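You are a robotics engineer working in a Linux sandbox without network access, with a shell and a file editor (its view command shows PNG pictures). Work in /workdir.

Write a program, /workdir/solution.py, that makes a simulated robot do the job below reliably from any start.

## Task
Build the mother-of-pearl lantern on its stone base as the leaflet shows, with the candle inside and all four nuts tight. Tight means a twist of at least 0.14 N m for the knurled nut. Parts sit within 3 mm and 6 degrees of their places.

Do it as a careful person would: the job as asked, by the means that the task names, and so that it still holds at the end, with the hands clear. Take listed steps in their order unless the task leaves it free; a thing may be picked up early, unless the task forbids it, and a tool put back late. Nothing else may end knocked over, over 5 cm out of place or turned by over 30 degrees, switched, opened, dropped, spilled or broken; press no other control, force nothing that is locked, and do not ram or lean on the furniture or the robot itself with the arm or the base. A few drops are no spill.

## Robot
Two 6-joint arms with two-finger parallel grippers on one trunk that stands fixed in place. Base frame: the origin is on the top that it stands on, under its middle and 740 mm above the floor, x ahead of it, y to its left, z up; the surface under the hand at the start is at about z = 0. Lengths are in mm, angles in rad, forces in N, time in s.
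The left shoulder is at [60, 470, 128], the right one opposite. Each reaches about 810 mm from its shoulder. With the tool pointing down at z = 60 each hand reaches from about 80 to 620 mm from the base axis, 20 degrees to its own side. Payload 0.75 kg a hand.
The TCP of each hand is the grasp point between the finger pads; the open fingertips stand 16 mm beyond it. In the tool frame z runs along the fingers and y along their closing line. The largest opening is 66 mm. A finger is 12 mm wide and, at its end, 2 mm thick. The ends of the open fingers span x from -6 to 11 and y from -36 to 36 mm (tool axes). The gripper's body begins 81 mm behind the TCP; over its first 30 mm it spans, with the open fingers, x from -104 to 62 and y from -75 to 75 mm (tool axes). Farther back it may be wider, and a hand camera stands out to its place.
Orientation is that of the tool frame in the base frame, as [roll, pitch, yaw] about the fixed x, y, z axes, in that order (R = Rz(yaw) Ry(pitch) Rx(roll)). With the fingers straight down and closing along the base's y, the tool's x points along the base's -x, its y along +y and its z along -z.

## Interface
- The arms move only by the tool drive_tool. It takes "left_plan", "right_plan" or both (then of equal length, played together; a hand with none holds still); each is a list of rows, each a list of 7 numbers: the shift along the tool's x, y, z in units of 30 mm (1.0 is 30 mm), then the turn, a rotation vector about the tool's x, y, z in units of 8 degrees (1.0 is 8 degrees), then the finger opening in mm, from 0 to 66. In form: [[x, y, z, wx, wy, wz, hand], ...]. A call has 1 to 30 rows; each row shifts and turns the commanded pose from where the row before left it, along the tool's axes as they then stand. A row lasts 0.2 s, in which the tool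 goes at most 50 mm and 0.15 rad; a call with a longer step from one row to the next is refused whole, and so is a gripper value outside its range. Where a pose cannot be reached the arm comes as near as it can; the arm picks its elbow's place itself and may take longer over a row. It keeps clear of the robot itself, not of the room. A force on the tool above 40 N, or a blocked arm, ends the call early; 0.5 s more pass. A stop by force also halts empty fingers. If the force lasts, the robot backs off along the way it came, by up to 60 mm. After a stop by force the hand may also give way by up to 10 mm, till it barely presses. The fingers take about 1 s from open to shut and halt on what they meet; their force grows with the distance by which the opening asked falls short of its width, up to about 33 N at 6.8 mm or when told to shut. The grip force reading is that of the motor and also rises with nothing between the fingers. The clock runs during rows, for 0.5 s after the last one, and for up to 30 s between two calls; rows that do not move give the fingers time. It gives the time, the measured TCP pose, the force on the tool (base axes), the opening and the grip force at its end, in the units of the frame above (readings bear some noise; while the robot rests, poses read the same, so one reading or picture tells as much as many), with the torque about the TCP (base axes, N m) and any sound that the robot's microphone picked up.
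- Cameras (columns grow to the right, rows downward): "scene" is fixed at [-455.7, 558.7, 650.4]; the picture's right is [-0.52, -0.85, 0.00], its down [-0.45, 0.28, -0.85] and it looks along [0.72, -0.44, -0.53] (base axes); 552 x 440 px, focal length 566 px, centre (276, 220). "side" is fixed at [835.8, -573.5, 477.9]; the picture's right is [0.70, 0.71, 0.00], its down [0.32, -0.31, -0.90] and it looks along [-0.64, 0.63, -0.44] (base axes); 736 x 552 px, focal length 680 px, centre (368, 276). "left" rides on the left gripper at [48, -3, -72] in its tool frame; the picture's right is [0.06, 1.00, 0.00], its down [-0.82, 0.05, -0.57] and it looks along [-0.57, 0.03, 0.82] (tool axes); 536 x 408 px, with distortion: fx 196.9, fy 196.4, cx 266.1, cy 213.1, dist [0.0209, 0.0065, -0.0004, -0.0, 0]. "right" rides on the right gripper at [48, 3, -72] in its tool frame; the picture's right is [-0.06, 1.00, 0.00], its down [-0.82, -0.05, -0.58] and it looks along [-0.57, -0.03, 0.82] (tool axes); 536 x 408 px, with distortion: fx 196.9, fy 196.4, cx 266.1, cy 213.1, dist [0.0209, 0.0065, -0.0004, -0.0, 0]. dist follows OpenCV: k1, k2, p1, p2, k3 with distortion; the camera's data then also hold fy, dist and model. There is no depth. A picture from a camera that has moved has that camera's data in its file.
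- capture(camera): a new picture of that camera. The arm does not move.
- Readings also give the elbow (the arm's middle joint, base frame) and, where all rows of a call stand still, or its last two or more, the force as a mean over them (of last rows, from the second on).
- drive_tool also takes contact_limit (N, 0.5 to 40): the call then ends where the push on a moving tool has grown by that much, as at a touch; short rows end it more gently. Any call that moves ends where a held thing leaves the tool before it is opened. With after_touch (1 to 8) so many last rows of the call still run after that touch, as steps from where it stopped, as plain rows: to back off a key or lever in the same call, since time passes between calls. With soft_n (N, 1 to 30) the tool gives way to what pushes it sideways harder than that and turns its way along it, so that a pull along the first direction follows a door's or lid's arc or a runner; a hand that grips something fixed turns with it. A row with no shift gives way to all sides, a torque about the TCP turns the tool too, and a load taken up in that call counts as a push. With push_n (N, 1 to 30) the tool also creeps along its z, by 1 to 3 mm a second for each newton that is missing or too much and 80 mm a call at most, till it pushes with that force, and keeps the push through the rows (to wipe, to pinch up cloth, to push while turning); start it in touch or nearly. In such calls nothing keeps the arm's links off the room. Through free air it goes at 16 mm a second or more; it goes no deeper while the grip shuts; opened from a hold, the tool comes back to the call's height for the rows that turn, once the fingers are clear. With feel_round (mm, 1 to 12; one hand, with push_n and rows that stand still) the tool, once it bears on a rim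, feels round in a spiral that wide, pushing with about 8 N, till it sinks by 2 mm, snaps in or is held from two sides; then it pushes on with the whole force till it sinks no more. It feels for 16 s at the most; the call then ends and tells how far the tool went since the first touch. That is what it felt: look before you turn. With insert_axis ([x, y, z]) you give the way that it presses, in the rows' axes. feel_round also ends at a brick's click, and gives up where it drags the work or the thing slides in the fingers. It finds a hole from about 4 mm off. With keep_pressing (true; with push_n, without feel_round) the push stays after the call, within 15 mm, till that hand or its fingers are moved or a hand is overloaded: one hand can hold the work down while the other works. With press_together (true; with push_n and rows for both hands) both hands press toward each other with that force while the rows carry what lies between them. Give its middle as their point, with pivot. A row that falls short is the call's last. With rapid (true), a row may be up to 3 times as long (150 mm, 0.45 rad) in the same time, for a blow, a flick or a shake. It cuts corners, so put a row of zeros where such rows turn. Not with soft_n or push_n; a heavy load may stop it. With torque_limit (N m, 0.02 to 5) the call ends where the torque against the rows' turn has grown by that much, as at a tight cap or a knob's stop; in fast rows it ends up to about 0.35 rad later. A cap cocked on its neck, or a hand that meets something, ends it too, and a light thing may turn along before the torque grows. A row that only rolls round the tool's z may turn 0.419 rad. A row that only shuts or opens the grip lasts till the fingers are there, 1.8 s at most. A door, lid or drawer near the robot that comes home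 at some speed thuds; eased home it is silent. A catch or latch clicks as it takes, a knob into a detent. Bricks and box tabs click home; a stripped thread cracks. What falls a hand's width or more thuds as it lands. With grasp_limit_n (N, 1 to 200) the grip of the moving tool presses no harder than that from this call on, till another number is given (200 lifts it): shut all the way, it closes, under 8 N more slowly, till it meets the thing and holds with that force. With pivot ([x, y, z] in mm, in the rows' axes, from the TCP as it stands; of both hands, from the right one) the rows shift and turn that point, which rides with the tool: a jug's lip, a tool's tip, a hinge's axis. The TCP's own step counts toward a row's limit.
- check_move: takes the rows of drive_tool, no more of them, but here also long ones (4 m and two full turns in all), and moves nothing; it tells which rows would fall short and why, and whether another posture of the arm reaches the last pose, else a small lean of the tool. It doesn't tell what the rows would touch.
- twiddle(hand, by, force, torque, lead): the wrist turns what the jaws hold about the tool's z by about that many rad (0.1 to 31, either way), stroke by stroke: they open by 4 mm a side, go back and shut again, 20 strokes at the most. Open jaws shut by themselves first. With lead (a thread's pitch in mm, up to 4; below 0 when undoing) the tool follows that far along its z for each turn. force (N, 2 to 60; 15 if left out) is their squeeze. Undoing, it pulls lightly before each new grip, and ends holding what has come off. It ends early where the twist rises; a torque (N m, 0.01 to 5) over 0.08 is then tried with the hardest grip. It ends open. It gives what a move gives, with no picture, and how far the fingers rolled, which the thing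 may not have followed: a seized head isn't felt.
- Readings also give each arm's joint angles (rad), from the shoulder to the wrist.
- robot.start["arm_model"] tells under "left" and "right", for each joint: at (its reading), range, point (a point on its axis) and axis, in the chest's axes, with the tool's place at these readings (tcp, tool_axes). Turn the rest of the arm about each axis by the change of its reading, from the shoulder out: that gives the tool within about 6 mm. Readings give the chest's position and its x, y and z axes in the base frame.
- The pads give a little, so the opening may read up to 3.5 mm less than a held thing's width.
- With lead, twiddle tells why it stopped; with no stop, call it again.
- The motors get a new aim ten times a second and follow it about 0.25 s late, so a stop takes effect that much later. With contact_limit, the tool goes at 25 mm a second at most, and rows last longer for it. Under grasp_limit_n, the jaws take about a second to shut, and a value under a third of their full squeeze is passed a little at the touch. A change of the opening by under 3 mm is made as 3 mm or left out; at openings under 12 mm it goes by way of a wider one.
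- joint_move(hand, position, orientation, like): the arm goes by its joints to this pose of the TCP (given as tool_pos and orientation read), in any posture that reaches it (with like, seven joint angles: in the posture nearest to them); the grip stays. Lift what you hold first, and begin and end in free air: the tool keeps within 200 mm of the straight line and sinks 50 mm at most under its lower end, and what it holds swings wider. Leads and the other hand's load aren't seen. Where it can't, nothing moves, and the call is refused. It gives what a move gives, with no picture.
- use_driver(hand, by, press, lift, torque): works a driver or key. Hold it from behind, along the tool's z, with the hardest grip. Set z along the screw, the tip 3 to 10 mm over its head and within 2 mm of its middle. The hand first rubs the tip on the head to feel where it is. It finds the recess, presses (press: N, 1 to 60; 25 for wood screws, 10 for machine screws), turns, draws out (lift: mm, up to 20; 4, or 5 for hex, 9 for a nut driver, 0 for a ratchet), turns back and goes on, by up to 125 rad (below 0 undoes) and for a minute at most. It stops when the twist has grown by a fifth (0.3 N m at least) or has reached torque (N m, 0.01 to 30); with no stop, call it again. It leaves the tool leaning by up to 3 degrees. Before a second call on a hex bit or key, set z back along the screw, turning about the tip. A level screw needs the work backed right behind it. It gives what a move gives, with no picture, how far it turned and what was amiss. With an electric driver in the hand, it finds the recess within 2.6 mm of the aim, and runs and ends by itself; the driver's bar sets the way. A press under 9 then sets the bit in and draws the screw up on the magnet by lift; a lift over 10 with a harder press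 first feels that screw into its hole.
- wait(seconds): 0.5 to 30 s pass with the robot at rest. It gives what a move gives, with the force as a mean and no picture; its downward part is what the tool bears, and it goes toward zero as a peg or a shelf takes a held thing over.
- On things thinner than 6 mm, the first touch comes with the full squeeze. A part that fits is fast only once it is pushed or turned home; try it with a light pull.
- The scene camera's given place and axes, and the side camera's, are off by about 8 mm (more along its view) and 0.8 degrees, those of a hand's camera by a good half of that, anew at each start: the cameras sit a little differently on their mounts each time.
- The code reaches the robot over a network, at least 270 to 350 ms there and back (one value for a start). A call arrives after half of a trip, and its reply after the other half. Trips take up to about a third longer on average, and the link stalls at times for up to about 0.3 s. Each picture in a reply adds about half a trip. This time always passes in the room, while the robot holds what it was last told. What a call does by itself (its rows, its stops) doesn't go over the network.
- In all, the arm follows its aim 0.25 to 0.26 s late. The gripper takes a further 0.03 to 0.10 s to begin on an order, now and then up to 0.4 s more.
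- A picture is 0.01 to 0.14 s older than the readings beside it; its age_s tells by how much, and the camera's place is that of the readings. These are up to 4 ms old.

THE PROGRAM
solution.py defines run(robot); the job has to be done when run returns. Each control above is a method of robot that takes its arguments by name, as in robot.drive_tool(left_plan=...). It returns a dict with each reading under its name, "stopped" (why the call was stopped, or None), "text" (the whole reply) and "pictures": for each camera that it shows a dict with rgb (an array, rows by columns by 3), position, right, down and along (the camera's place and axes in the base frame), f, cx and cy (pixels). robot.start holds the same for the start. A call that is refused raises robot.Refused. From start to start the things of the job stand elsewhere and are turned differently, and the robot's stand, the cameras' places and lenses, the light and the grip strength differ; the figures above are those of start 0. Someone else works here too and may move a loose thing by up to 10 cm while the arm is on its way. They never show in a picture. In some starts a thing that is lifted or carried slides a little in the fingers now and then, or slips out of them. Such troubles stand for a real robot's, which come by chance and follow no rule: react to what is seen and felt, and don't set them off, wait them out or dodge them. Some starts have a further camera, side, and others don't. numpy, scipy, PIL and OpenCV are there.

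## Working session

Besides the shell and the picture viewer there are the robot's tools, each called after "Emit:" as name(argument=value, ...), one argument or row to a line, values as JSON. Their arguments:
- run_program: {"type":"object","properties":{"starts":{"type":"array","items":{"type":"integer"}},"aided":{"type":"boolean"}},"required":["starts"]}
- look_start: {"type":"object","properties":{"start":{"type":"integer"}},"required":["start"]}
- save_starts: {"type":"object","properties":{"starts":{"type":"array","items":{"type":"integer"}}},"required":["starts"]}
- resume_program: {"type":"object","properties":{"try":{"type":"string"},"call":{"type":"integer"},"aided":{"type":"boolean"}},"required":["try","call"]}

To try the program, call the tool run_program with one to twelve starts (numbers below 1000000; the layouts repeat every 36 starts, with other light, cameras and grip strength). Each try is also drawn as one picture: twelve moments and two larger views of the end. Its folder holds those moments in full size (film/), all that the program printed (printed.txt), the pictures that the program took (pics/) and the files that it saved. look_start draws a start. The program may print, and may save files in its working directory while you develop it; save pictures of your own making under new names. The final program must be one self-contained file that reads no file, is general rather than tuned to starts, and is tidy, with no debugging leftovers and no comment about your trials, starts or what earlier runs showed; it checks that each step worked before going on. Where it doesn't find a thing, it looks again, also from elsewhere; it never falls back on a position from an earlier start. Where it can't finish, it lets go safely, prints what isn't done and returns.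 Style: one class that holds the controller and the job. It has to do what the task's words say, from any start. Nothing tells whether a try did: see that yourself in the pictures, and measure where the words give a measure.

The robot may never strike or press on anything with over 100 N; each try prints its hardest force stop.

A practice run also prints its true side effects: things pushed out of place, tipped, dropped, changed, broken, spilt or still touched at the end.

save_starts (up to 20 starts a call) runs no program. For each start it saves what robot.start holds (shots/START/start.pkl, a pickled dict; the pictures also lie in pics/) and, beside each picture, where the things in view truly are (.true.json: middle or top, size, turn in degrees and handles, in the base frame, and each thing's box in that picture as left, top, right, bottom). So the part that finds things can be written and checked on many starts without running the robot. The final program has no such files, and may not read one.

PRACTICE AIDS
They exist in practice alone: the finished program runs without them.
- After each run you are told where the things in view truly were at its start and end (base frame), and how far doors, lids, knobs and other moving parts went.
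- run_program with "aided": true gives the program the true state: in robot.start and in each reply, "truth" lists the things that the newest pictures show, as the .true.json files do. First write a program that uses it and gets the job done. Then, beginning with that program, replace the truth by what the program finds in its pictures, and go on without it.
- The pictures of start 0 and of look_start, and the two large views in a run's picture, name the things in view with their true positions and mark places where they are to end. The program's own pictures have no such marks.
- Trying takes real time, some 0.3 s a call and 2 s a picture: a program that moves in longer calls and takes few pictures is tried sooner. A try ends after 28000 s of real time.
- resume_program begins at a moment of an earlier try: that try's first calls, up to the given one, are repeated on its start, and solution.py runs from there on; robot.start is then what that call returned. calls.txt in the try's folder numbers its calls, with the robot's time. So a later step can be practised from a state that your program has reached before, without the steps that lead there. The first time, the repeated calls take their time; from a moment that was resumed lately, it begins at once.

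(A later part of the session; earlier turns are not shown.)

```bash
cd /workdir && cat src/d_filter.py src/e_seeing.py
```

```text
# ---------------------------------------------------------------- the robot and its job

MOUNT, OFFSET, FLEX, WANDER = slice(0, 6), slice(6, 12), slice(12, 18), slice(18, 24)
ARM_SPREAD = np.r_[[5.0] * 3, [0.6 * DEG] * 3, np.array([0.6, 1.0, 1.5, 2.5, 2.5, 2.5]) * DEG,
                   np.array([0, 2.0, 3.5, 12.0, 12.0, 0]) * DEG, np.array([0.6, 0.8, 1.0, 1.5, 1.5, 1.5]) * 1e-3]
PATIENCE = 40  # steps without progress before the job is given up; a setback counts three
Trouble = RuntimeError  # raised by a step that did not work


class LanternBuilder:
    """Controls both arms and builds the lantern."""

    def __init__(self, robot):
        self.robot = robot
        self.reading = robot.start
        self.rng = np.random.default_rng(0)
        self.covariance = np.zeros((0, 0))
        self.bodies, self.stands, self.setbacks = [], [], 0
        self.middle, self.middle_doubt = 0.0, 100.0  # of the table along y; the stone base stands there at first
        self.arms = {side: self.new_arm(side) for side in SHOULDERS}
        for kind in LOOKS:
            for _ in PARTS[kind].seats if kind in PARTS else [None]:
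                self.new_body(kind)
        self.base = self.all("base")[0]
        for kind, (held, _, _) in RACKS.items():
            for part, slot in zip(self.all(held), rack_slots(kind)):
                part.parent, part.local = self.all(kind)[0], slot
                self.covariance[part.states, part.states] = np.square([0.5, 0.5, 0.1, 0.5 * DEG, 0.3 * DEG, 0.5 * DEG])

    # ---- what is known about the arms and the things

    def new_states(self, spread):
        first = len(self.covariance)
        self.covariance = np.pad(self.covariance, (0, len(spread)))
        states = np.arange(first, first + len(spread))
        self.covariance[states, states] = np.square(spread)
        return states

    def new_arm(self, side):
        joints = self.read_joints(side)
        return Record(name=side, kind="arm", side=side, states=self.new_states(ARM_SPREAD), errors=np.zeros(len(ARM_SPREAD)),
                      joints=joints, looked_from=joints, opening=66.0, grip=66.0, held=None, parked=False, clear_above=0.0,
                      aim=None, way=np.zeros(6), leads=LEADS.copy(), lead_doubt=np.array([LEAD_SPREAD ** 2] * 6),
                      travelled=[], goal=joints, beyond=np.zeros(6), mount=CAMERA_MOUNTS[side])

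    def new_body(self, kind):
        self.bodies.append(Record(name=f"{kind} {len(self.all(kind)) + 1}", kind=kind, form=SHAPES[kind], parent=None, local=None,
                                  states=self.new_states(np.zeros(6)), share=None, group_share=None, seat=None, last=None,
                                  width=0, gate=0.0, rank=0, regrip=False, handled=0, tried=[], slack=False))

    def read_joints(self, side):
        return np.delete(self.reading[side + "_joint angles"], 2) * JOINT_SIGNS[side]

    @staticmethod
    def joint_errors(arm, joints):
        return arm.errors[OFFSET] + arm.errors[WANDER] + arm.errors[FLEX] * gravity_load(chain(arm.side, joints))

    def hand_pose(self, arm, joints):
        return chain(arm.side, joints + self.joint_errors(arm, joints))[6]

    def pose(self, thing):
        """The true pose of a hand or a body, as far as it is known."""
        if thing is None:
            return np.eye(4)
        if thing.kind == "arm":
            return self.hand_pose(thing, thing.joints)
        return self.pose(thing.parent) @ thing.local

    def camera(self, arm):
        return self.pose(arm) @ arm.mount @ motion(arm.errors[MOUNT])

    def sensitivity(self, thing):
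        """How a hand or a body moves with each of the filter's states."""
        rows = np.zeros((6, len(self.covariance)))
        if thing is not None and thing.kind == "arm":
            frames = chain(thing.side, thing.joints)
            rows[:, thing.states[OFFSET]] = rows[:, thing.states[WANDER]] = twists = joint_twists(frames)
            rows[:, thing.states[FLEX]] = twists * gravity_load(frames)
        elif thing is not None:
            rows += self.sensitivity(thing.parent)
            rows[:, thing.states] = adjoint(self.pose(thing))
        return rows

    def locate(self, body, parent, pose, spread, axes=None):
        """Starts a body's estimate afresh; the spread (mm and degrees) is along the axes of a given pose."""
        body.parent, body.local = parent, inv(self.pose(parent)) @ pose
        self.covariance[body.states, :] = self.covariance[:, body.states] = 0
        self.loosen(body, spread, axes)

    def loosen(self, body, spread, axes=None):
        pose = self.pose(body)
        axes = shift(*carry(pose, body.form.centre)) if axes is None else axes
        root = adjoint(inv(pose) @ axes) * np.multiply(spread, [1, 1, 1, DEG, DEG, DEG])
        self.covariance[np.ix_(body.states, body.states)] += root @ root.T

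    def known(self):
        return [body for body in self.bodies
                if body.local is not None and (body.parent is None or getattr(body.parent, "local", 0) is not None)]

    def belief(self):
        return (self.covariance.copy(), [arm.errors for arm in self.arms.values()],
                [(body.parent, body.local) for body in self.bodies])

    def believe(self, belief, correction=None):
        """Goes back to an earlier belief, with a correction of all states."""
        self.covariance = belief[0].copy()
        correction = np.zeros(len(self.covariance)) if correction is None else correction
        for arm, errors in zip(self.arms.values(), belief[1]):
            arm.errors = errors + correction[arm.states]
        for body, (parent, local) in zip(self.bodies, belief[2]):
            body.parent, body.local = parent, None if local is None else local @ motion(correction[body.states])

    def age(self, arm):
        """Forgets the arm's passing errors as it moves on."""
        keep = 0.95 * np.exp(-norm(arm.joints - arm.looked_from) / 0.6)
        states = arm.states[WANDER]
        arm.errors = np.r_[arm.errors[:WANDER.start], keep * arm.errors[WANDER]]
        self.covariance[states, :] *= keep
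        self.covariance[:, states] *= keep
        self.covariance[states, states] += (1 - keep ** 2) * ARM_SPREAD[WANDER] ** 2
        arm.looked_from = arm.joints

    # ---- seeing

    @staticmethod
    def fingers(arm, opening=None):
        """The fingers, as bodies that ride on the hand."""
        half = (arm.opening if opening is None else opening) / 2
        return [Record(kind="finger", form=form, parent=arm, local=shift(y=sign * half)) for sign, form in FINGERS.items()]

    def other(self, arm):
        return next(other for other in self.arms.values() if other is not arm)

    def limb(self, arm):
        """An arm from its elbow on, as bodies."""
        forearm = Record(kind="forearm", form=FOREARM_SHAPE, parent=None, local=chain(arm.side, arm.joints)[3])
        return [forearm, Record(kind="palm", form=PALM, parent=arm, local=shift())] + self.fingers(arm)

    def in_sight(self, view):
        return self.known() + self.limb(self.other(view.arm)) + self.fingers(view.arm)

    def scene(self, view, bodies):
        to_camera = inv(self.camera(view.arm))
        return [(body.form, to_camera @ self.pose(body)) for body in bodies]

    def measure(self, view, bodies, roots):
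        """The bodies' visible edges, their candidates in the picture and how they move with the estimate."""
        samples = [edge_samples(view, form, pose) for form, pose in self.scene(view, bodies)]
        owner = np.repeat(np.arange(len(bodies)), [len(sample[0]) for sample in samples])
        points, places, normals, weights, plays = (np.concatenate(column) for column in zip(*samples))
        depth, material = cast(view, np.vstack([places, places - 2 * normals, places + 2 * normals]),
                               self.scene(view, self.in_sight(view)))
        depth, sides = depth.reshape(3, -1), material.reshape(3, -1)[1:]
        seen = (depth[0] > points[:, 2] - 1) & (depth[1:].min(0) > points[:, 2] - 25)
        if weights[seen].sum() < 3:
            return None
        owner, points, places, normals, weights = (a[seen] for a in (owner, points, places, normals, weights))
        pull = normals * view.focal / points[:, 2:]
        pull = np.c_[pull, -(pull * points[:, :2]).sum(1) / points[:, 2]]
        gain = np.c_[np.einsum("ni,nik->nk", np.c_[pull, np.cross(points, pull)], roots[owner]), (pull * plays[seen]).sum(1)]
        spread = float(np.percentile(norm(gain, axis=1), 90))
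        return Record(owner=owner, places=places, normals=normals, sides=sides[:, seen], weights=weights, gain=gain, spread=spread)

    def fit(self, view, bodies, least=0.25):
        """Corrects the estimate by the bodies' edges, if enough of them are found.

        Gives the share of the expected edges that was found, or None where too few are in view.
        """
        arm, before = view.arm, self.belief()
        camera = self.camera(arm)
        own = self.sensitivity(arm)
        own[:, arm.states[MOUNT]] = adjoint(camera)
        relative = np.vstack([adjoint(inv(camera)) @ (self.sensitivity(arm if body.kind == "finger" else body) - own)
                              for body in bodies])
        sizes, ways = np.linalg.eigh(relative @ self.covariance @ relative.T)
        sizes, ways = np.sqrt(sizes[sizes > 1e-9]), ways[:, sizes > 1e-9]
        roots, spill = (ways * sizes).reshape(len(bodies), 6, -1), self.covariance @ relative.T @ ways / sizes
        guess = np.zeros(len(sizes) + 1)
        for body in bodies:
            body.share = None
        for attempt in range(4):
            edges = self.measure(view, bodies, roots)
            if edges is None:
                self.believe(before)
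                return None
            reach = min(int(3 * edges.spread) + 3, 36) if attempt == 0 else 4
            edges.offsets, edges.merits = edge_candidates(view, edges.places, edges.normals, edges.sides, reach)
            edges.offsets += (edges.gain[:, :-1] @ guess[:-1])[:, None]
            match = (settle_edges(edges, guess, np.geomspace(1.5, 0.7, 6)) if attempt
                     else match_edges(edges, edges.spread, self.rng))
            moved, guess = abs(edges.gain @ (match.guess - guess)).max(), match.guess
            self.believe(before, spill @ guess[:-1])
            if moved < 1.2:
                break
        support = match.support / np.array([body.form.contrast for body in bodies])[edges.owner]
        share = edges.weights @ support / edges.weights.sum()
        for index, body in enumerate(bodies):
            weights = edges.weights * (edges.owner == index)
            body.share = weights @ support / weights.sum() if weights.sum() > 3 else None
        self.trace(view, bodies, edges, match, share)  # DEV
        if share < least:
            self.believe(before)
        else:
            self.covariance -= spill @ (np.eye(len(sizes)) - inv(match.certainty)[:-1, :-1]) @ spill.T
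            self.covariance = (self.covariance + self.covariance.T) / 2
        return share


    def all(self, kind):
        return [body for body in self.bodies if body.kind == kind]

    def group(self, body):
        """A body with all that stands in it."""
        return [body] + [child for child in self.bodies if child.parent is body]

    def note_at(self, body, station, pose, spread):
        """Notes a thing as resting at a station: on the table, in a slot or in its seat."""
        body.seat, body.gate, body.rank = station.seat, station.gate, station.rank
        body.slack = body.kind == "nut" and station.seat is not None
        if body.slack:
            self.locate(body, self.base, self.place_of(station) @ shift(z=THREAD), [0.3, 0.3, 1.5, 0.5, 0.5, 0])
        elif station.parent:
            self.locate(body, station.parent, pose, [0.7, 0.7, spread, 0.5, 0.5, 1])
        else:
            is_round = len(LOOKS[body.kind][1]) == 1 and abs(pose[2, 2]) > 0.99
            self.locate(body, None, pose, [spread, spread, 0, 0, 0, 0 if is_round else spread * (0.7 + station.rank)])

    def lose(self, body):
        body.last = body.last if body.local is None else self.pose(body)
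        body.parent, body.local, body.seat, body.slack = None, None, None, False

    def revisit(self, view):
        """Puts the estimate of an arm back to where it took a picture."""
        view.arm.joints, view.arm.opening = view.joints, view.opening
        self.age(view.arm)

    def look(self, arm, dragged=False):
        """Takes a picture with a hand and corrects the estimate by all that is known in it.

        A stroke on a nut may have dragged the lantern over the table.
        """
        picture = self.robot.capture(camera=arm.side)["pictures"][arm.side]
        view = develop(picture)
        view.arm, view.opening = arm, arm.opening
        view.joints = joints_for(arm.side, camera_pose(picture) @ inv(arm.mount))
        self.revisit(view)
        self.learn_leads(arm)
        arm.travelled = []
        self.fit(view, self.fingers(arm))
        if arm.held and arm.held.kind in PLATES:
            self.fit(view, [arm.held])
        elif arm.held:
            self.fit_held(view, arm.held)
        for body in self.known():
            if body is self.base and dragged:
                self.fit_moved(view, body, [1.2, 1.2, 0, 0, 0, 0.6], [6, 6, 0, 0, 0, 3])
            elif body.parent is None:
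                self.loosen(body, [0.1, 0.1, 0, 0, 0, 0.03])
                body.group_share = self.fit(view, self.group(body))
        if self.other(arm).held:
            self.fit_held(view, self.other(arm).held)
        self.keep(view)  # DEV
        return view

    def fit_moved(self, view, body, slight, wide, axes=None):
        """Follows a body that has moved by a slight spread or, if the picture clearly says so, by a wide one."""
        before, fits, group = self.belief(), [], self.group(body)
        for spread in (slight, wide):
            self.believe(before)
            self.loosen(body, spread, axes)
            fits.append((self.fit(view, group) or 0, [member.share for member in group], self.belief()))
        body.group_share, shares, best = fits[1] if fits[1][0] > 1.25 * fits[0][0] else fits[0]
        for member, share in zip(group, shares):
            member.share = share
        self.believe(best)

    def fit_held(self, view, part):
        """Follows a part that may have slid between the fingers."""
        self.fit_moved(view, part, [1, 0.1, 1, 0.2, 1.5, 0.2], [5, 0.1, 5, 0.2, 8, 0.2], self.pose(part.parent))

    def sightings(self, views, body, rank, rest):
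        """The places on the table where a thing, resting in a given way, best explains what is left of some pictures.

        An outline tells little of how a post or a thing on its side is turned, so there is a list of places for each turn.
        """
        found, on_side = [], abs(rest[2, 2]) < 0.99
        members = [(body.form, shift())] + [(child.form, child.local) for child in self.group(body)[1:]]
        turns = np.array(range(0, 360, 30) if on_side else LOOKS[body.kind][1]) * DEG
        if body.last is not None and body.kind not in PARTS:
            turns = step_of(body.last)[5] + np.arange(-40, 41, 20) * DEG
        sides = self.middle + (TABLE_SIDE + self.middle_doubt) * np.array([-1, 1])
        for view in views:
            self.revisit(view)
            search = Record(members=members, telling=LOOKS[body.kind][0], to_camera=inv(self.camera(view.arm)), sides=sides,
                            corners=np.vstack([carry(slot, form.corners) for form, slot in members]))
            search.evidence, search.free = unexplained(view, self.scene(view, self.in_sight(view)))
            found += [(worth, pose, view) for worth, pose in best_poses(view, search, rest, turns) if worth > 0.25]
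            if sum(worth > 0.7 for worth, _, _ in found) > 1:
                break
        found.sort(key=lambda sighting: -sighting[0])
        turns = turns_about_z(12) if on_side else turns_about_z(36)[:9 if body.kind == "post" else 1]
        return [[Record(station=self.station(body, None, pose @ inv(rest) @ turn @ rest, None, rank=rank), view=view)
                 for _, pose, view in found[:2 if len(turns) > 1 else 5]] for turn in turns]

    def hideouts(self, part):
        """The free seats and slots right under the place where a part was last, and that place, if it may be stuck there."""
        if part.kind not in PARTS or part.last is None or self.base.local is None:
            return []
        stations = [station for station in self.free_seats(part, None, leans=(0,)) + self.free_slots(part, None)
                    if norm((self.place_of(station) - part.last)[:2, 3]) < 20]
        return stations + [self.station(part, station.parent, inv(self.pose(station.parent)) @ part.last, None, station.gate)
                           for station in stations[:1] if 5 < (part.last - self.place_of(station))[2, 3] < station.gate - 8]

    def discover(self, views, body):
        """Finds a thing in some pictures, at that one of its likely places which their edges bear out best."""
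        now, guesses = [(arm, arm.joints, arm.opening) for arm in self.arms.values()], []
        if views:
            guesses += [[Record(station=station, view=views[0])] for station in self.hideouts(body)]
            for rank, rest in RESTS[body.kind][:1 if body.last is None else None]:
                guesses += self.sightings(views, body, rank, rest)
        before, best = self.belief(), None
        for alike in guesses:
            for guess in alike:
                self.believe(before)
                self.note_at(body, guess.station, self.place_of(guess.station), 1 if guess.station.parent else 6)
                shares = []
                for view in [guess.view] + [view for view in views if view is not guess.view]:
                    self.revisit(view)
                    shares.append(self.fit(view, [body] if body.parent else self.group(body)))
                merit = np.median([share for share in shares if share is not None] or [0])
                if merit > 0.3 and (body.parent or (shares[0] or 0) > 0.3):
                    if not best or merit > best.merit:
                        best = Record(merit=merit, station=guess.station, belief=self.belief())
                        self.note("discover", body.name, self.pose(body)[:3, 3].round(), self.pose(body)[:3, 2].round(2), "rank", body.rank, [round(float(s), 2) for s in shares if s])  # DEV
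                    break
        if best:
            self.note_at(body, best.station, self.place_of(best.station), 0)
        else:
            body.seat, body.slack = None, False
        self.believe(best.belief if best else before)
        for arm, joints, opening in now:
            arm.joints, arm.opening = joints, opening
        return bool(best)

    def look_from(self, arm, tool):
        """The view from a pose, as a list that is empty if the hand does not get there."""
        try:
            self.call_on(arm)
            self.travel(arm, tool, None if arm.held else 66)
        except Trouble as trouble:
            print(f"A view is left out: {trouble}.")
            return []
        return [self.look(arm)]

    def survey(self, again=False):
        """Looks over the whole table with both hands, from other poses each time, and finds what is not known."""
        views = []
        for arm in self.arms.values():
            for place in SURVEY:
                place = place + again * self.rng.uniform([-50, 0, 0, -5, -60], [0, 15, 20, 5, 60])
                views += self.look_from(arm, outward_pose(arm.side, *place))
        for body in self.bodies:
            if body.local is None:
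                self.discover(views, body)
            if self.middle_doubt and self.base.local is not None:
                self.middle, self.middle_doubt = self.base.local[1, 3], 0.0

    def vantage(self, arm, point, asides, dips, distances, rate, rooms):
        """The best rated pose from which a hand's camera looks at a point and that keeps some (pack, room) pairs clear."""
        homeward, options = np.arctan2(*(point[:2] - SHOULDERS[arm.side][:2])[::-1]), []
        for aside, dip, distance, roll in itertools.product(asides, dips, distances, range(0, 360, 30)):
            sight = shift(*point) @ spin(2, homeward + aside * DEG) @ spin(1, (90 + dip) * DEG)
            tool = sight @ spin(2, roll * DEG) @ shift(z=-distance) @ spin(1, 18 * DEG) @ shift(*-arm.mount[:3, 3])
            joints = joints_for(arm.side, tool)
            if np.minimum(joints - JOINT_LOW, JOINT_HIGH - joints).min() > 0.15:
                options.append((rate(distance, sight[:3, 2]) + 25 * norm(joints[3:] - arm.joints[3:]), tool, joints))
        hand = self.hand(arm, [66])
        for _, tool, joints in sorted(options, key=lambda option: option[0]):
            if (carry(tool, hand.corners)[:, 2].min() > 45 and self.leeway(arm, joints, hand, 15) >= 15
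                    and all(clearance(hand, tool, world, room) >= room for world, room in rooms)):
                return tool
        return None

    def inspect(self, body, distance):
        """Views of a thing's place from up to three sides, from about some distance."""
        point = carry(body.last if body.local is None else self.pose(body), body.form.centre)
        if body.local is None and not self.hideouts(body):
            point[2] = min(point[2], body.form.radius)
        arm = min(self.arms.values(), key=lambda arm: norm(point[:2] - SHOULDERS[arm.side][:2]))
        rooms, views = [(self.obstacles(), 25)], []
        for aside in (-75, 0, 75):
            tool = self.vantage(arm, point, aside + np.array([-30, 0, 30]), (45, 60, 75), distance * np.array([1, 1.2, 1.5, 1.9, 2.4]),
                                lambda away, sight: 2 * away + 100 * abs(sight[2] + 0.87), rooms)
            views += [] if tool is None else self.look_from(arm, tool)
        return views

    def find_again(self, body):
        """Looks for a lost thing around its last place, and then everywhere; a close look tells how a part rests."""
        if body.last is None or not self.discover(self.inspect(body, 280), body):
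            self.survey(again=True)
        if body.local is not None and body.kind in PARTS:
            last, views = body.last, self.inspect(body, 130 + body.form.radius)
            if views:
                self.lose(body)
                self.discover(views, body)
                body.last = last
        if body.local is None:
            raise Trouble(f"the {body.kind} is not to be seen")
```

```bash
cd /workdir && cat src/f_motion.py src/g_planning.py
```

```text
    # ---- moving

    def order(self, name, arm, **arguments):
        """One call of the robot for an arm; gives why it was stopped, if it was."""
        try:
            self.reading = getattr(self.robot, name)(**arguments)
        except self.robot.Refused as refusal:
            return f"refused, {refusal}"
        arm.joints, arm.travelled = self.read_joints(arm.side), []
        arm.opening = self.reading[arm.side + "_opening"]
        return self.reading["stopped"] or ("out of reach" if "out of reach" in self.reading["text"] else None)

    @staticmethod
    def command_for(arm, joints):
        aim = joints + (arm.leads * lead_terms(arm.side, joints, arm.way)).sum(1)
        aim[2] = max(aim[2], ELBOW_BEND + 0.12)
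        return aim

    @staticmethod
    def learn_leads(arm):
        """Learns sag and friction from where the joints came to rest, of those that travelled one way at the end."""
        terms = lead_terms(arm.side, arm.joints, arm.way)
        for j in arm.travelled:
            doubt = arm.lead_doubt[j] + np.diag([0.5e-3, 0, 0.4e-3, 0]) ** 2
            gain = doubt @ terms[j] / (terms[j] @ doubt @ terms[j] + 2.5e-3 ** 2)
            arm.leads[j] += gain * np.clip(arm.aim[j] - arm.joints[j] - arm.leads[j] @ terms[j], -8e-3, 8e-3)
            arm.lead_doubt[j] = doubt - np.outer(gain, terms[j] @ doubt)

    def restate(self, arm):
        """Sets the arm's command outright; a long series of rows lets it drift."""
        tool = chain(arm.side, arm.aim)[6]
        stopped = self.order("joint_move", arm, hand=arm.side, position=tool[:3, 3].tolist(),
                             orientation=Rotation.from_matrix(tool[:3, :3]).as_euler("xyz").tolist(),
                             like=np.insert(arm.aim * JOINT_SIGNS[arm.side], 2, 0).tolist())
        if stopped:
            print(f"The {arm.side} arm did not take a new command: {stopped}")

    def take_over(self, arm, joints):
        """Gives an arm whose command is not known a new one."""
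        arm.way = np.zeros(6)
        arm.aim = self.command_for(arm, joints)
        self.restate(arm)

    def check_hold(self, arm):
        """Notes a held part as lost if the fingers have closed on nothing."""
        part = arm.held
        if part and arm.opening < part.width / 2:
            arm.held, part.tried = None, []
            self.lose(part)
            raise Trouble(f"the {part.kind} slipped out of the fingers")

    def follow(self, arm, path, opening=None, learn=True):
        """Drives through joint readings, one a row, with the command led by what sag and friction take."""
        arm.grip = arm.grip if opening is None else float(opening)
        rows, last, start = [], arm.joints, arm.joints
        for joints in path:
            moved = abs(joints - last) > 1e-3
            arm.way, last = np.where(moved, np.sign(joints - last), arm.way), np.where(moved, joints, last)
            aim = self.command_for(arm, joints)
            poses = [chain(arm.side, between)[6]
                     for between in np.linspace(arm.aim, aim, int(stride_between(arm.side, arm.aim, aim) / 31) + 2)]
            rows += [[*(step_of(inv(a) @ b) / ([30] * 3 + [8 * DEG] * 3)).tolist(), arm.grip] for a, b in zip(poses, poses[1:])]
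            arm.aim = aim
        for first in range(0, len(rows), 30):
            stopped = self.order("drive_tool", arm, **{arm.side + "_plan": rows[first:first + 30]})
            if stopped:
                self.note("STOP", stopped, self.pose(arm)[:3, 3].round())  # DEV
                self.take_over(arm, arm.joints)
                self.set_grip(arm, arm.grip)
            self.check_hold(arm)
            if stopped:
                raise Trouble(f"the {arm.side} arm was stopped: {stopped}")
        self.tally(arm, start, path, learn)  # DEV
        if learn:
            arm.travelled = np.flatnonzero((arm.joints - ([start] * 5 + list(path))[-6]) * arm.way > 3e-3)

    def relax(self, arm):
        """Takes the lead for friction off the command, so that the arm rests without strain."""
        arm.way = np.zeros(6)
        self.follow(arm, [arm.joints], learn=False)

    def set_grip(self, arm, opening):
        arm.grip = float(opening)
        self.order("drive_tool", arm, **{arm.side + "_plan": [[0.0] * 6 + [arm.grip]] * 2})

    def joints_to(self, arm, tool):
        """The joint readings at which the hand truly has a pose."""
        joints = joints_for(arm.side, tool)
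        return joints - self.joint_errors(arm, joints - self.joint_errors(arm, joints))

    def glide(self, arm, tool, stride=10, learn=True, again=False):
        """Moves the hand straight to a pose, slowing down toward its end; a further try makes up for the last one's miss."""
        arm.beyond = again * np.clip(arm.beyond + 0.6 * (arm.goal - arm.joints), -0.01, 0.01)
        arm.goal, start = self.joints_to(arm, tool), self.pose(arm)
        step = step_of(inv(start) @ tool)
        count = int(1.5 * max(norm(step[:3]), 220 * norm(step[3:])) / stride) + 2
        shares = np.sin(np.arange(1, count + 1) / count * np.pi / 2)
        self.follow(arm, [self.joints_to(arm, start @ motion(share * step)) + share * arm.beyond for share in shares], learn=learn)

    def wiggle(self, arm, tool, radius, twist):
        """Presses toward a pose while circling about it, wider and then narrower."""
        angles = np.arange(1, 29) * 2 * np.pi / 7
        sizes = np.sin(np.pi * (angles / angles[-1]) ** 1.4)
        around = [shift(*tool[:3, 3]) @ shift(size * radius * np.cos(angle), size * radius * np.sin(angle))
                  @ spin(2, size * twist * np.sin(0.7 * angle)) @ shift(*-tool[:3, 3]) for size, angle in zip(sizes, angles)]
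        self.follow(arm, [self.joints_to(arm, change @ tool) for change in around], learn=False)

    def obstacles(self, but=None, extra=()):
        room = [(FIXTURES, shift()), (WALL, shift(y=self.middle + self.middle_doubt))]
        if self.base.local is None and self.base.last is not None:
            room.append((FINISHED, self.base.last))
        return pack(room + [(body.form, self.pose(body)) for body in self.known() + list(extra) if body is not but])

    def hand(self, arm, openings, part=None):
        bodies = [finger for opening in openings for finger in self.fingers(arm, opening)] + [part]
        return pack([(PALM, shift())] + [(body.form, body.local) for body in bodies if body])

    def leeway(self, arm, joints, hand, enough):
        """How far the elbow keeps from the house, and the hand from where the robot guards the feet of its arms."""
        frames = chain(arm.side, joints)
        elbow = carry(frames[2], ELBOW_SHAPE.corners)[:, 1].min() - self.middle - self.middle_doubt - HOUSE - 12
        return clearance(hand, frames[6], GUARD_PACK, min(elbow, enough))

    def travel(self, arm, tool, opening=None):
        """Moves the hand to a pose by the lowest way that keeps clear of all things, stepping aside if need be."""
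        self.restate(arm)
        world, goal = self.obstacles(arm.held, self.limb(self.other(arm))), self.joints_to(arm, tool)
        hand = self.hand(arm, [max(arm.opening, opening or 0)], arm.held)

        def room(joints):
            pose = self.hand_pose(arm, joints)
            return clearance(hand, pose, world, self.leeway(arm, joints, hand, min(25, carry(pose, hand.corners)[:, 2].min())))

        ends, best = (room(arm.joints), room(goal)), None
        detours = sorted(itertools.product((0, 40, 90, 150, 220), repeat=2), key=sum)
        for aside, rises in itertools.product(((0, 0), (120, 0), (0, 90), (-80, 0)), detours):
            corners = [arm.joints, raised(arm.side, arm.joints, rises[0]), raised(arm.side, goal, rises[1]), goal]
            if any(aside):
                corners[2:2] = [raised(arm.side, corner, 0, *aside) for corner in corners[1:3]]
            path = np.vstack([arm.joints] + [np.linspace(a, b, int(stride_between(arm.side, a, b) / 7) + 2)[1:]
                                             for a, b in zip(corners, corners[1:]) if a is not b])
            gone = 7 * np.arange(len(path))
            needs = np.minimum(20, np.minimum(ends[0] + 0.15 * gone, ends[1] + 0.15 * gone[::-1]) - 2)
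            rooms, lack = np.zeros(len(path)), 0
            for index in np.argsort(np.arange(len(path)) % 4, kind="stable"):
                rooms[index] = room(path[index])
                lack = max(lack, (needs[index] - rooms[index]) / max(needs[index], 3))
                if best and lack >= best.lack:
                    break
            else:
                best = Record(path=path, rooms=rooms, lack=lack)
            if best.lack <= 0:
                break
        if best.lack > 0.7 or ends[1] < -4:
            raise Trouble(f"the {arm.side} hand has no free way")
        rows, index = [], 0
        while index < len(best.path) - 1:
            index += int(np.clip(min(best.rooms[index:index + 5].min() / 6, 1 + index, (len(best.path) - index) / 2), 1, 4))
            rows.append(best.path[index])
        self.follow(arm, rows, opening)

    def park(self, arm):
        if not arm.parked:
            self.travel(arm, outward_pose(arm.side, *PARKED))
            arm.parked = True

    def call_on(self, arm):
        """Clears the table for an arm."""
        self.park(self.other(arm))
        arm.parked = False

    def watch(self, arm, depth):
        """Brings the free hand's camera to face the plate that an arm is about to lower by some depth."""
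        helper, plate = self.other(arm), self.pose(arm.held)
        sweep = pack([(body.form, shift(z=-z) @ self.pose(body)) for body in self.limb(arm) for z in (0, depth)])
        tool = self.vantage(helper, plate[:3, 3], range(-45, 46, 15), (15, 30, 45), (210, 250, 290, 330),
                            lambda away, sight: away / max(abs(sight @ plate[:3, 1]), 0.05), [(sweep, 45), (self.obstacles(), 25)])
        if tool is None:
            return []
        helper.parked = False
        self.travel(helper, tool, 66)
        return [helper]

    # ---- planning

    @staticmethod
    def station(part, parent, local, world, gate=0.0, seat=None, rank=0, lean=shift(), cost=0.0):
        """A place where a hand may take a part or leave it; the opening that leads there lies `gate` above it."""
        return Record(part=part, parent=parent, local=local, world=world, gate=gate, rise=max(gate + 14, 40 * (seat is None)),
                      seat=seat, rank=rank, lean=lean, cost=cost, holds={})

    def place_of(self, station):
        """The pose of a station, in line with the parts that guide a part into it."""
        guides = self.all(PARTS[station.part.kind].guide) if station.parent is self.base else []
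        slips = [guide.local[:2, 3] - PARTS[guide.kind].seats[guide.seat][:2, 3] for guide in guides
                 if guide.seat is not None and norm(guide.local[:2, 3] - station.local[:2, 3]) < 50]
        return self.pose(station.parent) @ shift(*np.mean(slips or [(0, 0)], 0)) @ station.local

    def is_free(self, parent, local, part):
        point = carry(self.pose(parent) @ local, part.form.centre)
        return all(norm(carry(self.pose(body), body.form.centre) - point) > 20 for body in self.known()
                   if body is not part and (body.kind == part.kind or body.kind in PLATES))

    def best_hold(self, arm, grasp, station):
        """The cheapest way for a grasp to serve a station, among the part's equal turns, or None."""
        rules, options, seated = PARTS[station.part.kind], [], station.seat is not None
        screwed = seated and station.part.kind == "nut"
        if screwed and (grasp.tool[2, 2] > -0.995 or norm(grasp.tool[:2, 3]) > 3.5):
            return None
        place = self.place_of(station)
        for like in np.array(rules.likes) @ station.lean:
            tool = place @ like @ grasp.tool
            tries = sum(side == arm.side and norm(old[:3, 3] - tool[:3, 3]) + 80 * norm(old[:3, 2] - tool[:3, 2]) < 12
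                        for side, old in station.part.tried)
            if tool[2, 2] < -0.45 + 0.1 * grasp.give and abs(tool[2, 1]) < 0.2 and tries < 2:
                joints = np.array([self.joints_to(arm, shift(z=z) @ tool) for z in (0, station.rise)])
                spare = np.minimum(joints - JOINT_LOW, JOINT_HIGH - joints).min(0)
                if spare.min() > -0.06 * grasp.give:
                    strain = np.maximum(1 - spare / [0.2, 0.2, 0.3, 0.3, 0.2, 0.3], 0) ** 2 @ [1, 1, 2, 1, 1, 1]
                    cost = station.cost + strain * (1 + 2 * screwed) + 0.3 * joints[0, 3] ** 2 + 0.12 * joints[0, 5] ** 2
                    options.append((cost + 2 * tries, like, tool, joints))
        best, hand = None, options and self.hand(arm, [grasp.width - 1, grasp.width + 10 if seated else grasp.opening])
        least = 1 - 2 * grasp.give
        for cost, like, tool, joints in sorted(options, key=lambda option: option[0]):
            if best and cost >= best.cost:
                break
            if carry(tool, hand.corners)[:, 2].min() < least - 0.5 or (
                    tool[2, 2] > -0.9 and clearance(FOREARM_PACK, chain(arm.side, joints[0])[3], station.world, 15) < 15):
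                continue
            leeway = min(self.leeway(arm, posture, hand, 8) for posture in joints)
            for drop in range(0, 1 + rules.drop * seated, 2):
                room = leeway
                for z in np.arange(drop, station.rise + 12, 12):
                    room = clearance(hand, shift(z=z) @ tool, station.world, room) if room > least else room
                roomy = cost + drop / 4
                total = roomy + (8 - room) ** 2 / 16 + 4 * (room <= 1)
                if room > least and (not best or total < best.cost):
                    best = Record(arm=arm, grasp=grasp, station=station, like=like, drop=drop, cost=total)
                if best and best.cost <= roomy:
                    break
        return best

    def hold_at(self, station, arm, grasp):
        if (arm.side, id(grasp)) not in station.holds:
            station.holds[arm.side, id(grasp)] = self.best_hold(arm, grasp, station)
        return station.holds[arm.side, id(grasp)]

    def holds_at(self, station, awkward=False):
        kind = station.part.kind
        choice = TIPPING_GRASPS[kind] if station.rank else PARTS[kind].grasps + SPARE_GRASPS[kind] * awkward
        holds = (self.hold_at(station, arm, grasp) for arm in self.arms.values() for grasp in choice)
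        return [hold for hold in holds if hold]

    def takes_of(self, parts, awkward=False):
        """The holds that take any of some parts; awkward ones use spare grasps, and may tip the part as they close."""
        takes = []
        for part in parts:
            world = self.obstacles(part)
            for tip in (0, -1, 1) if awkward and not part.rank else (0,):
                lean = shift(z=12) @ spin(0, tip * (4 if part.parent else 9) * DEG) @ shift(z=-12)
                takes += self.holds_at(self.station(part, None, self.pose(part), world, part.gate, None, part.rank, lean,
                                                    1.5 * abs(tip)), awkward)
        return takes

    def cheapest_move(self, takes, stations):
        """Of some holds that take a part, the cheapest that can also leave it at one of some stations.

        After setbacks chance has a say, so that the same move is not tried over and over.
        """
        pairs = ((take, self.hold_at(station, take.arm, take.grasp)) for take in takes for station in stations)
        moves = [Record(take=take, leave=leave, cost=6 + take.grasp.cost + take.cost + leave.cost
                        + self.rng.uniform(0, max(self.setbacks - 1, 0))) for take, leave in pairs if leave]
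        return min(moves, key=lambda move: move.cost, default=None)

    def free_seats(self, part, world, leans=(0, 2, 4, 6, 8)):
        """The seats that are open to a part; a nut may lean a little for a far rod."""
        rules = PARTS[part.kind]
        return [self.station(part, self.base, local, world, rules.gate, seat, 0, spin(1, -lean * DEG), lean * 0.75)
                for seat, local in enumerate(rules.seats) if self.is_free(self.base, local, part)
                for lean in (leans if part.kind == "nut" else (0,))]

    def free_slots(self, part, world, rank=0):
        """Where a plate or a post can wait: in a rack, and an upright plate also on a panel in the lantern."""
        rules, racks = PARTS["pane"], [rack for rack in self.known() if rack.kind in RACKS]
        places = [(self.base, rules.seats[panel.seat], rules.gate) for panel in self.all("panel")
                  if panel.seat is not None and part.kind in PLATES and not rank]
        places += [(rack, slot @ ON_END[part.kind] if rank else slot, RACK_DEPTH) for rack in racks for slot in rack_slots(rack.kind)
                   if part.kind in (("post",) if rack.kind == "post rack" else PLATES)]
        return [self.station(part, parent, local, world, gate, rank=rank) for parent, local, gate in places
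                if self.is_free(parent, local, part)]

    def crowded(self, part):
        """The obstacles as they will be once the lantern stands and the frame has left its stand."""
        return self.obstacles(part, [Record(kind="lantern", form=FINISHED, parent=self.base, local=shift()), *self.stands])

    def table_stops(self, part, rest, rank):
        """Places on the bare table that both hands reach, the handiest first, each with the part's turns."""
        world = self.crowded(part)
        probe = pack([(shape(prism(circle(4, count=4), 1, 60, ANY)), shift())])
        size = norm(carry(rest, part.form.corners)[:, :2], axis=1).max()
        spots = np.mgrid[60:470:20, -260:261:20].reshape(2, -1).T
        far = np.max([norm(spots - shoulder[:2], axis=1) for shoulder in SHOULDERS.values()], 0)
        spots, far = spots[far < 650], far[far < 650]
        rooms = np.array([clearance(probe, shift(*spot), world, size + 60) for spot in spots]) - size
        merits = np.where(rooms > 8, rooms - np.maximum(far - 520, 0) / 2, -np.inf)
        while np.isfinite(merits.max()):
            spot = spots[merits.argmax()]
            merits[norm(spots - spot, axis=1) < 35] = -np.inf
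            yield [self.station(part, None, shift(*spot) @ turn @ rest, world, rank=rank)
                   for turn in turns_about_z(12)[:12 if rank else max(12 // len(PARTS[part.kind].likes), 1)]]

    def stops(self, part, world, rank):
        """Batches of places where a part can wait in a posture of some rank."""
        rest = dict(RESTS[part.kind]).get(rank)
        if rest is None or part.kind in PLATES and not rank:
            return [[slot] for slot in self.free_slots(part, world, rank)]
        return list(itertools.islice(self.table_stops(part, rest, rank), 8 if rank else 26))

    def plan(self, part, takes):
        """The first move of the cheapest way from some holds to a free seat, by way of stops if need be.

        Where no such way is in sight, it is a gain to bring a fallen part nearer to upright.
        """
        world = self.obstacles(part)
        goals = self.free_seats(part, world)
        best = None if part.regrip else self.cheapest_move(takes, goals)
        for rank in range(part.rank + 1):
            batches = [] if best and best.cost < 13 else self.stops(part, world, rank)
            for count, stops in enumerate(batches):
                if best and count > (12 if part.kind in PLATES else 2 if rank else 5):
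                    break
                for stop in stops:
                    first = self.cheapest_move(takes, [stop])
                    onward = first and self.cheapest_move(self.holds_at(stop), goals)
                    if onward and (not best or first.cost + onward.cost < best.cost):
                        best = Record(take=first.take, leave=first.leave, cost=first.cost + onward.cost)
            goals = sum(batches[:8], [])
            best = best or self.cheapest_move(takes, goals * (rank < part.rank))
            if best:
                break
        return best

    def next_take(self, loose):
        """The move that brings one of some loose parts on. A seated pane may move on to a seat that no loose one gets to."""
        loose = [part for part in loose if part.parent is self.base] or loose
        stranded = [part for part in loose if not self.takes_of([part])]
        movable = [pane for pane in self.all("pane")
                   if loose[0].kind == "pane" and not loose[0].rank and pane.seat is not None and pane.handled < 2]
        for parts, awkward in ((stranded, True), (loose, False), (loose, True), (movable, False)):
            move = parts and self.plan(loose[0] if parts is movable else parts[0], self.takes_of(parts, awkward))
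            if move:
                return move
        return None

    def next_leave(self, arm):
        """Where the held part can go with the grasp as it truly is; a little less room and reach will do for that."""
        part = arm.held
        hold = Record(arm=arm, cost=0, grasp=Record(tool=inv(part.local), width=part.width, opening=part.width + 14, cost=0, give=1))
        return self.plan(part, [hold]) or self.cheapest_move([hold], sum(self.stops(part, self.obstacles(part), part.rank), []))
```

```bash
cd /workdir && cat src/h_handling.py
```

```text
    # ---- handling

    def confirm(self, part):
        """Checks by the last picture that a part, or what it stands in, is where it was."""
        thing = part.parent or part
        if max(thing.share or 0, part.share or 0) < (0.6 if part.kind == "nut" else 0.3):
            self.lose(part if thing is self.base else thing)
            raise Trouble(f"the {thing.kind} is not where it was")

    def confirm_base(self):
        """Checks by the last picture, if that shows its place, that the stone base is where it was."""
        if self.base.group_share is not None and self.base.group_share < 0.2:
            self.lose(self.base)
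            raise Trouble("the base is not where it was")

    def withdraw(self, arm, height):
        """Lifts the hand straight up to a height."""
        self.glide(arm, shift(z=max(height - self.pose(arm)[2, 3], 0)) @ self.pose(arm), 7)

    def take(self, hold):
        """Grips a part and lifts it clear."""
        arm, part, grasp = hold.arm, hold.station.part, hold.grasp

        def tool(rise=0.0):
            return shift(z=rise) @ self.pose(part) @ hold.like @ grasp.tool

        part.tried.append((arm.side, tool()))
        self.call_on(arm)
        self.travel(arm, tool(hold.station.rise), grasp.opening)
        self.look(arm)
        self.note("confirm", part.share, (part.parent or part).share)  # DEV
        self.confirm(part)
        arm.clear_above = tool(hold.station.rise)[2, 3]
        if part.parent is self.base:
            self.glide(arm, tool(hold.station.rise - 15))
            self.look(arm)
        for tries in range(3):
            self.glide(arm, tool(), again=tries > 0)
            self.look(arm)
            miss = step_of(inv(tool()) @ self.pose(arm))
            self.note("take miss", miss[:3].round(1), (miss[3:] / DEG).round(1), "share %.2f" % (part.share or 0))  # DEV
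            if (abs(miss[:3]) < [1.8, 1.3, 1.8]).all():
                break
        if abs(miss[:3]).max() > 5:
            raise Trouble(f"the {arm.side} hand does not get to the {part.kind}")
        self.set_grip(arm, 0)
        self.note("gripped %.1f of %.1f" % (arm.opening, grasp.width), self.reading[arm.side + "_finger_force"])  # DEV
        if not -2.5 < arm.opening - grasp.width < 1.5:
            self.set_grip(arm, grasp.opening)
            self.lose(part)
            raise Trouble(f"the fingers did not get the {part.kind}")
        arm.held, part.width, part.seat = part, arm.opening, None
        part.handled += 1
        held = self.pose(arm) @ motion(-miss * [1, 0, 1, 0, 1, 0]) @ inv(grasp.tool)
        self.locate(part, arm, held, [1, 0.4, 1, 0.7, 1.5, 0.7], self.pose(arm))
        self.withdraw(arm, arm.clear_above)
        self.look(arm)
        self.note("held", self.show(part.local @ grasp.tool), "share %.2f" % (part.share or 0))  # DEV

    def leave(self, hold):
        """Brings the held part to its place and lets go of it."""
        arm, station, part = hold.arm, hold.station, hold.arm.held
        if part.kind == "nut" and station.seat is not None:
            self.wind_back(hold)
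        above = shift(z=station.rise) @ self.place_of(station) @ hold.like @ inv(part.local)
        self.call_on(arm)
        self.travel(arm, above)
        arm.clear_above = above[2, 3]
        eyes = [arm] + (self.watch(arm, station.rise) if part.kind in PLATES and station.parent is self.base else [])
        for eye in eyes:
            self.look(eye)
        if station.parent is self.base:
            self.confirm_base()
        self.lower(hold, eyes)
        arm.held, part.regrip, released = None, False, self.pose(part)
        self.set_grip(arm, min(part.width + (10 if station.gate else 30), 66))
        self.note_at(part, station, self.place_of(station) @ hold.like, 1.5)
        self.withdraw(arm, arm.clear_above)
        shares = []
        for eye in eyes:
            self.look(eye, dragged=part.slack)
            shares.append(part.share or 0)
            self.note("left", self.show(inv(self.place_of(station) @ hold.like) @ self.pose(part)), "share %.2f" % (part.share or 0))  # DEV
        height = (self.pose(part) - self.place_of(station))[2, 3]
        if max(shares) < 0.28:
            self.lose(part)
            part.last = released
            raise Trouble(f"the {part.kind} is not where it was left")
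        if height > 3 and not part.slack:
            part.seat = None
            raise Trouble(f"the {part.kind} is stuck {height:.0f} mm above its place")
        if height < 0 and station.parent:
            part.local = shift(z=-height) @ part.local

    def lower(self, hold, eyes):
        """Lines the held part up over its place and lowers it, wiggling it through the opening where it catches."""
        arm, station = hold.arm, hold.station
        part, gate, grip = arm.held, station.gate, arm.held.local

        def goal():
            return self.place_of(station) @ hold.like

        def miss():
            """How far each corner of the part's foot is from its place."""
            corners = carry(goal(), part.form.corners)
            foot = corners[:, 2] < corners[:, 2].min() + 0.5
            return (carry(self.pose(part), part.form.corners) - corners)[foot]

        def sink(height, wiggle=0.0, **options):
            """Gives how high the part's foot then is."""
            tool = shift(z=height) @ goal() @ inv(grip)
            if wiggle:
                self.wiggle(arm, tool, wiggle, 1.5 * DEG)
            else:
                self.glide(arm, tool, **options)
            for eye in eyes:
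                self.look(eye)
            self.note("  wiggle" if wiggle else "  to", "%.1f:" % height, self.show(inv(goal()) @ self.pose(part)), "share %.2f" % (part.share or 0), self.show(grip @ inv(part.local)))  # DEV
            return miss()[:, 2].max()

        def enter(depth, limit, wiggle):
            return sink(depth, stride=4, learn=False) < limit or sink(depth, wiggle) < limit

        def check_grip():
            if norm(step_of(inv(hold.grasp.tool) @ inv(part.local)) * [1, 1, 1, 60, 60, 60]) > 4 + 4 * (part.kind == "pane"):
                raise Trouble(f"the {part.kind} has slid in the fingers")

        end = hold.drop or -2
        for attempt in range(3):
            check_grip()
            for tries in range(3):
                grip = part.local
                sink(gate + 5, again=tries > 0)
                check_grip()
                if norm(miss()[:, :2].mean(0)) < 1.2 or not gate:
                    break
            if not gate:
                sink(-1.5, stride=3, learn=False)
                return
            if part.kind == "nut":
                enter(gate - 4.5, gate - 0.7, 1.5 + attempt / 2)
                if self.catch_thread(arm, station):
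                    return
            else:
                steps = [(depth, depth + slack, wiggle) for depth, slack, wiggle in ((gate - 5, 3, 2.5 + attempt), (gate - 17, 5, 2))
                         if depth > end + 4]
                limit = end + 5 if part.kind not in PLATES else max(end + 12, gate / 2 - 3) if len(steps) > 1 else end + 6
                if all(enter(*step) for step in steps + [(end, limit, 1.5 if steps else 2.5 + attempt)]):
                    return
            sink(gate + 8)
        part.regrip = True
        raise Trouble(f"the {part.kind} does not go in")

    def put_down(self, arm):
        """Lowers the held part to a free spot of the table just as it hangs, and lets go."""
        part = arm.held
        low = carry(self.pose(part), part.form.corners)[:, 2].min()
        start, world = shift(z=-low) @ self.pose(arm), self.obstacles(part)
        hand, outward = self.hand(arm, [part.width + 20], part), chain(arm.side, arm.joints)[1][:3, 0]
        for reach, turn in itertools.product((0, -60, -120, -180, 60), np.arange(0, 90, 6) * DEG * -np.sign(arm.joints[0])):
            swing = shift(*SHOULDERS[arm.side]) @ spin(2, turn) @ shift(*reach * outward - SHOULDERS[arm.side])
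            joints = self.joints_to(arm, swing @ start)
            if np.minimum(joints - JOINT_LOW, JOINT_HIGH - joints).min() > 0 and clearance(hand, swing @ start, world, 20) >= 20:
                self.travel(arm, shift(z=40) @ swing @ start)
                arm.clear_above = self.pose(arm)[2, 3] + 40
                self.glide(arm, swing @ start, 4, learn=False)
                self.set_grip(arm, min(part.width + 20, 66))
                arm.held = None
                self.lose(part)
                return self.clear_hands()
        raise Trouble(f"there is no room to set the {part.kind} down")

    # ---- screwing

    def wind_back(self, hold):
        """Turns a hold about the nut's axis to where the wrist begins a stroke."""
        wrist = self.joints_to(hold.arm, self.place_of(hold.station) @ hold.like @ hold.grasp.tool)[5]
        hold.like = hold.like @ spin(2, wrist + STROKE)

    def roll(self, arm, wrist, stride=0.2, **limits):
        """Turns the wrist alone to an angle; gives whether that was stopped."""
        count = int(abs(wrist - arm.aim[5]) / stride) + 1
        rows = [[0.0] * 5 + [float(wrist - arm.aim[5]) / count / (8 * DEG), arm.grip]] * count
        arm.aim = np.r_[arm.aim[:5], wrist]
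        stopped = any(self.order("drive_tool", arm, **{arm.side + "_plan": rows[first:first + 30]}, **limits)
                      for first in range(0, count, 30))
        self.note("  roll %.2f -> %.3f" % (wrist, arm.joints[5]), arm.opening, self.reading[arm.side + "_ft_force"], "twist %.2f" % self.twist(arm), "STOP" * stopped)  # DEV
        if stopped:
            self.take_over(arm, arm.joints)
        self.check_hold(arm)
        return stopped

    def twist(self, arm):
        """The torque that opposes screwing in."""
        return -chain(arm.side, arm.joints)[6][:3, 2] @ self.reading[arm.side + "_torque"]

    def catch_thread(self, arm, seat):
        """Gives the nut on its rod a first stroke and tries it with a light pull; turns back if it is not fast."""
        self.roll(arm, STROKE, torque_limit=0.15)
        grip = arm.held.local
        try:
            self.glide(arm, shift(z=7) @ self.pose(arm), 3, learn=False)
        except Trouble:
            if not arm.held:
                raise
        self.look(arm, dragged=True)
        self.relax(arm)
        self.note("  pulled", self.show(inv(self.place_of(seat)) @ self.pose(arm) @ grip))  # DEV
        offset = (self.pose(arm) @ grip - self.place_of(seat))[:3, 3]
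        if offset[2] < THREAD + 3 and norm(offset[:2]) < 7:
            return True
        self.roll(arm, -STROKE)
        return False

    def firm_up(self, arm):
        """Turns the wrist on in small steps, till the twist is ample or the pads have slipped; gives the highest twist."""
        twists, highest = [], 0.0
        while len(twists) < 14 and arm.aim[5] < JOINT_HIGH[5] and highest < AMPLE_TWIST:
            self.roll(arm, arm.aim[5] + 0.025)
            twists.append(self.twist(arm))
            highest = max(highest, sum(twists[-4:]) / 4)
        return highest

    def screw_down(self, nut):
        """Turns a nut down its rod, stroke by stroke, until it is tight."""
        stations = [station for station in self.free_seats(nut, self.obstacles(nut)) if station.seat == nut.seat]
        hold = min((hold for station in stations for hold in self.holds_at(station)), key=lambda hold: hold.cost, default=None)
        if not hold:
            raise Trouble("no hand gets at a nut on its rod")
        self.wind_back(hold)
        arm, seat = hold.arm, hold.station.local

        def height():
            return nut.local[2, 3] - seat[2, 3]

        def tool(rise=0.0):
            knurl = self.pose(self.base) @ shift(*nut.local[:3, 3]) @ shift(z=KNURL + rise)
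            return knurl @ hold.like @ shift(z=-KNURL) @ hold.grasp.tool

        self.call_on(arm)
        self.travel(arm, tool(25), hold.grasp.opening)
        arm.clear_above = tool(25)[2, 3]
        self.look(arm)
        self.confirm_base()
        wanted = LEAST_TWIST + 0.04
        for _ in range(14):
            for tries in range(4):
                miss = step_of(inv(tool()) @ self.pose(arm))
                self.note("  nut at %.1f" % height(), "share %.2f" % (nut.share or 0), miss[:3].round(1), "base", self.show(self.base.local))  # DEV
                if norm(miss[:2]) < 1.5 and abs(miss[2] + 0.5) < 3.2:
                    break
                self.glide(arm, tool(), 5, again=tries > 0)
                self.look(arm)
            self.relax(arm)
            self.set_grip(arm, 0)
            if abs(arm.opening - nut.width) > 2.5:
                self.set_grip(arm, hold.grasp.opening)
                raise Trouble("the fingers did not get the nut on its rod")
            twist = self.roll(arm, STROKE, 0.2 if height() > 1.6 else 0.07, torque_limit=0.12) and self.firm_up(arm)
            sunk = max(height() - PITCH * (arm.joints[5] + STROKE) / (2 * np.pi), 0)
            self.set_grip(arm, hold.grasp.opening)
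            self.locate(nut, self.base, self.pose(self.base) @ seat @ shift(z=sunk), [0.3, 0.3, 0.5, 0.5, 0.5, 0])
            self.roll(arm, -STROKE)
            self.look(arm, dragged=True)
            self.confirm_base()
            if twist > wanted and height() < 2.5:
                nut.slack = False
                self.note("  tight at %.1f, twist %.3f" % (height(), twist), "base", self.show(self.base.local))  # DEV
                return self.withdraw(arm, arm.clear_above)
            if twist > LEAST_TWIST:
                wanted = max(wanted - 0.02, LEAST_TWIST)
        raise Trouble("a nut does not come tight")

    # ---- the job

    def start(self):
        """Finds all things and marks the small parts that have to be moved aside before the lantern bars the way."""
        for arm in self.arms.values():
            self.take_over(arm, raised(arm.side, arm.joints, max(280 - self.pose(arm)[2, 3], 5)))
        self.survey()
        for _ in range(2):
            if len(self.known()) < len(self.bodies):
                self.survey(again=True)
        self.stands = [Record(kind="stand", form=STAND, parent=None, local=shift(z=-14) @ frame.local)
                       for frame in self.all("frame") if frame.local is not None]
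        self.make_room()

    def make_room(self):
        for part in self.all("nut") + self.all("cowl"):
            if part.local is not None and self.base.local is not None:
                holds = self.holds_at(self.station(part, None, part.local, self.crowded(part)))
                part.regrip = all(hold.cost > 1.5 for hold in holds)

    def undone(self):
        return [part for kind in PARTS for part in self.all(kind) if part.seat is None or part.slack]

    def pending(self):
        """The parts that the next step is about."""
        undone = self.undone()
        urgent = [part for part in undone if part.regrip or part.slack or part.rank]
        return urgent[:1] or [part for part in undone if part.kind == undone[0].kind]

    def clear_hands(self):
        """Lifts a hand that was left among the things."""
        for arm in self.arms.values():
            height, arm.clear_above = arm.clear_above, 0.0
            if height > self.pose(arm)[2, 3] + 6:
                self.withdraw(arm, height)

    def advance(self, loose):
        """Takes the next step with some loose parts of one kind."""
        self.clear_hands()
        if self.base.local is None:
            return self.find_again(self.base)
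        for arm in self.arms.values():
            if arm.held:
                move = self.next_leave(arm)
                if move: self.describe(move.leave)  # DEV
                return self.leave(move.leave) if move else self.put_down(arm)
        if loose[0].slack:
            return self.screw_down(loose[0])
        lost = [part for part in loose if part not in self.known()]
        if lost:
            return self.find_again(lost[0].parent or lost[0])
        move = self.next_take(loose)
        if not move:
            raise Trouble(f"no hand can bring a {loose[0].kind} to its place")
        self.describe(move.take)  # DEV
        return self.take(move.take)

    def build(self):
        """Works through the leaflet's steps for as long as that gets it on."""
        fewest, patience = len(self.undone()), PATIENCE
        while self.undone() and patience > 0:
            self.checkpoint(None)  # DEV
            try:
                self.advance(self.pending())
                patience -= 1
            except Trouble as trouble:
                self.note("TROUBLE", trouble)  # DEV
                print(f"Setback: {trouble}.")
                patience, self.setbacks = patience - 3, self.setbacks + 1
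            if len(self.undone()) < fewest:
                fewest, patience, self.setbacks = len(self.undone()), PATIENCE, 0

    def finish(self):
        """Sets down what is still held, parks the hands and tells what is not done."""
        for arm in self.arms.values():
            for step in (self.clear_hands, lambda: arm.held and self.put_down(arm), lambda: self.park(arm)):
                try:
                    step()
                except Trouble as trouble:
                    print(f"Setback: {trouble}.")
        undone = [part.kind + " (not tight)" * part.slack for part in self.undone()]
        print("Not in place: " + ", ".join(undone) + "." if undone else "The lantern is built and its nuts are tight.")


def run(robot):
    builder = LanternBuilder(robot)
    try:
        builder.start()
        builder.build()
    finally:
        builder.finish()
```

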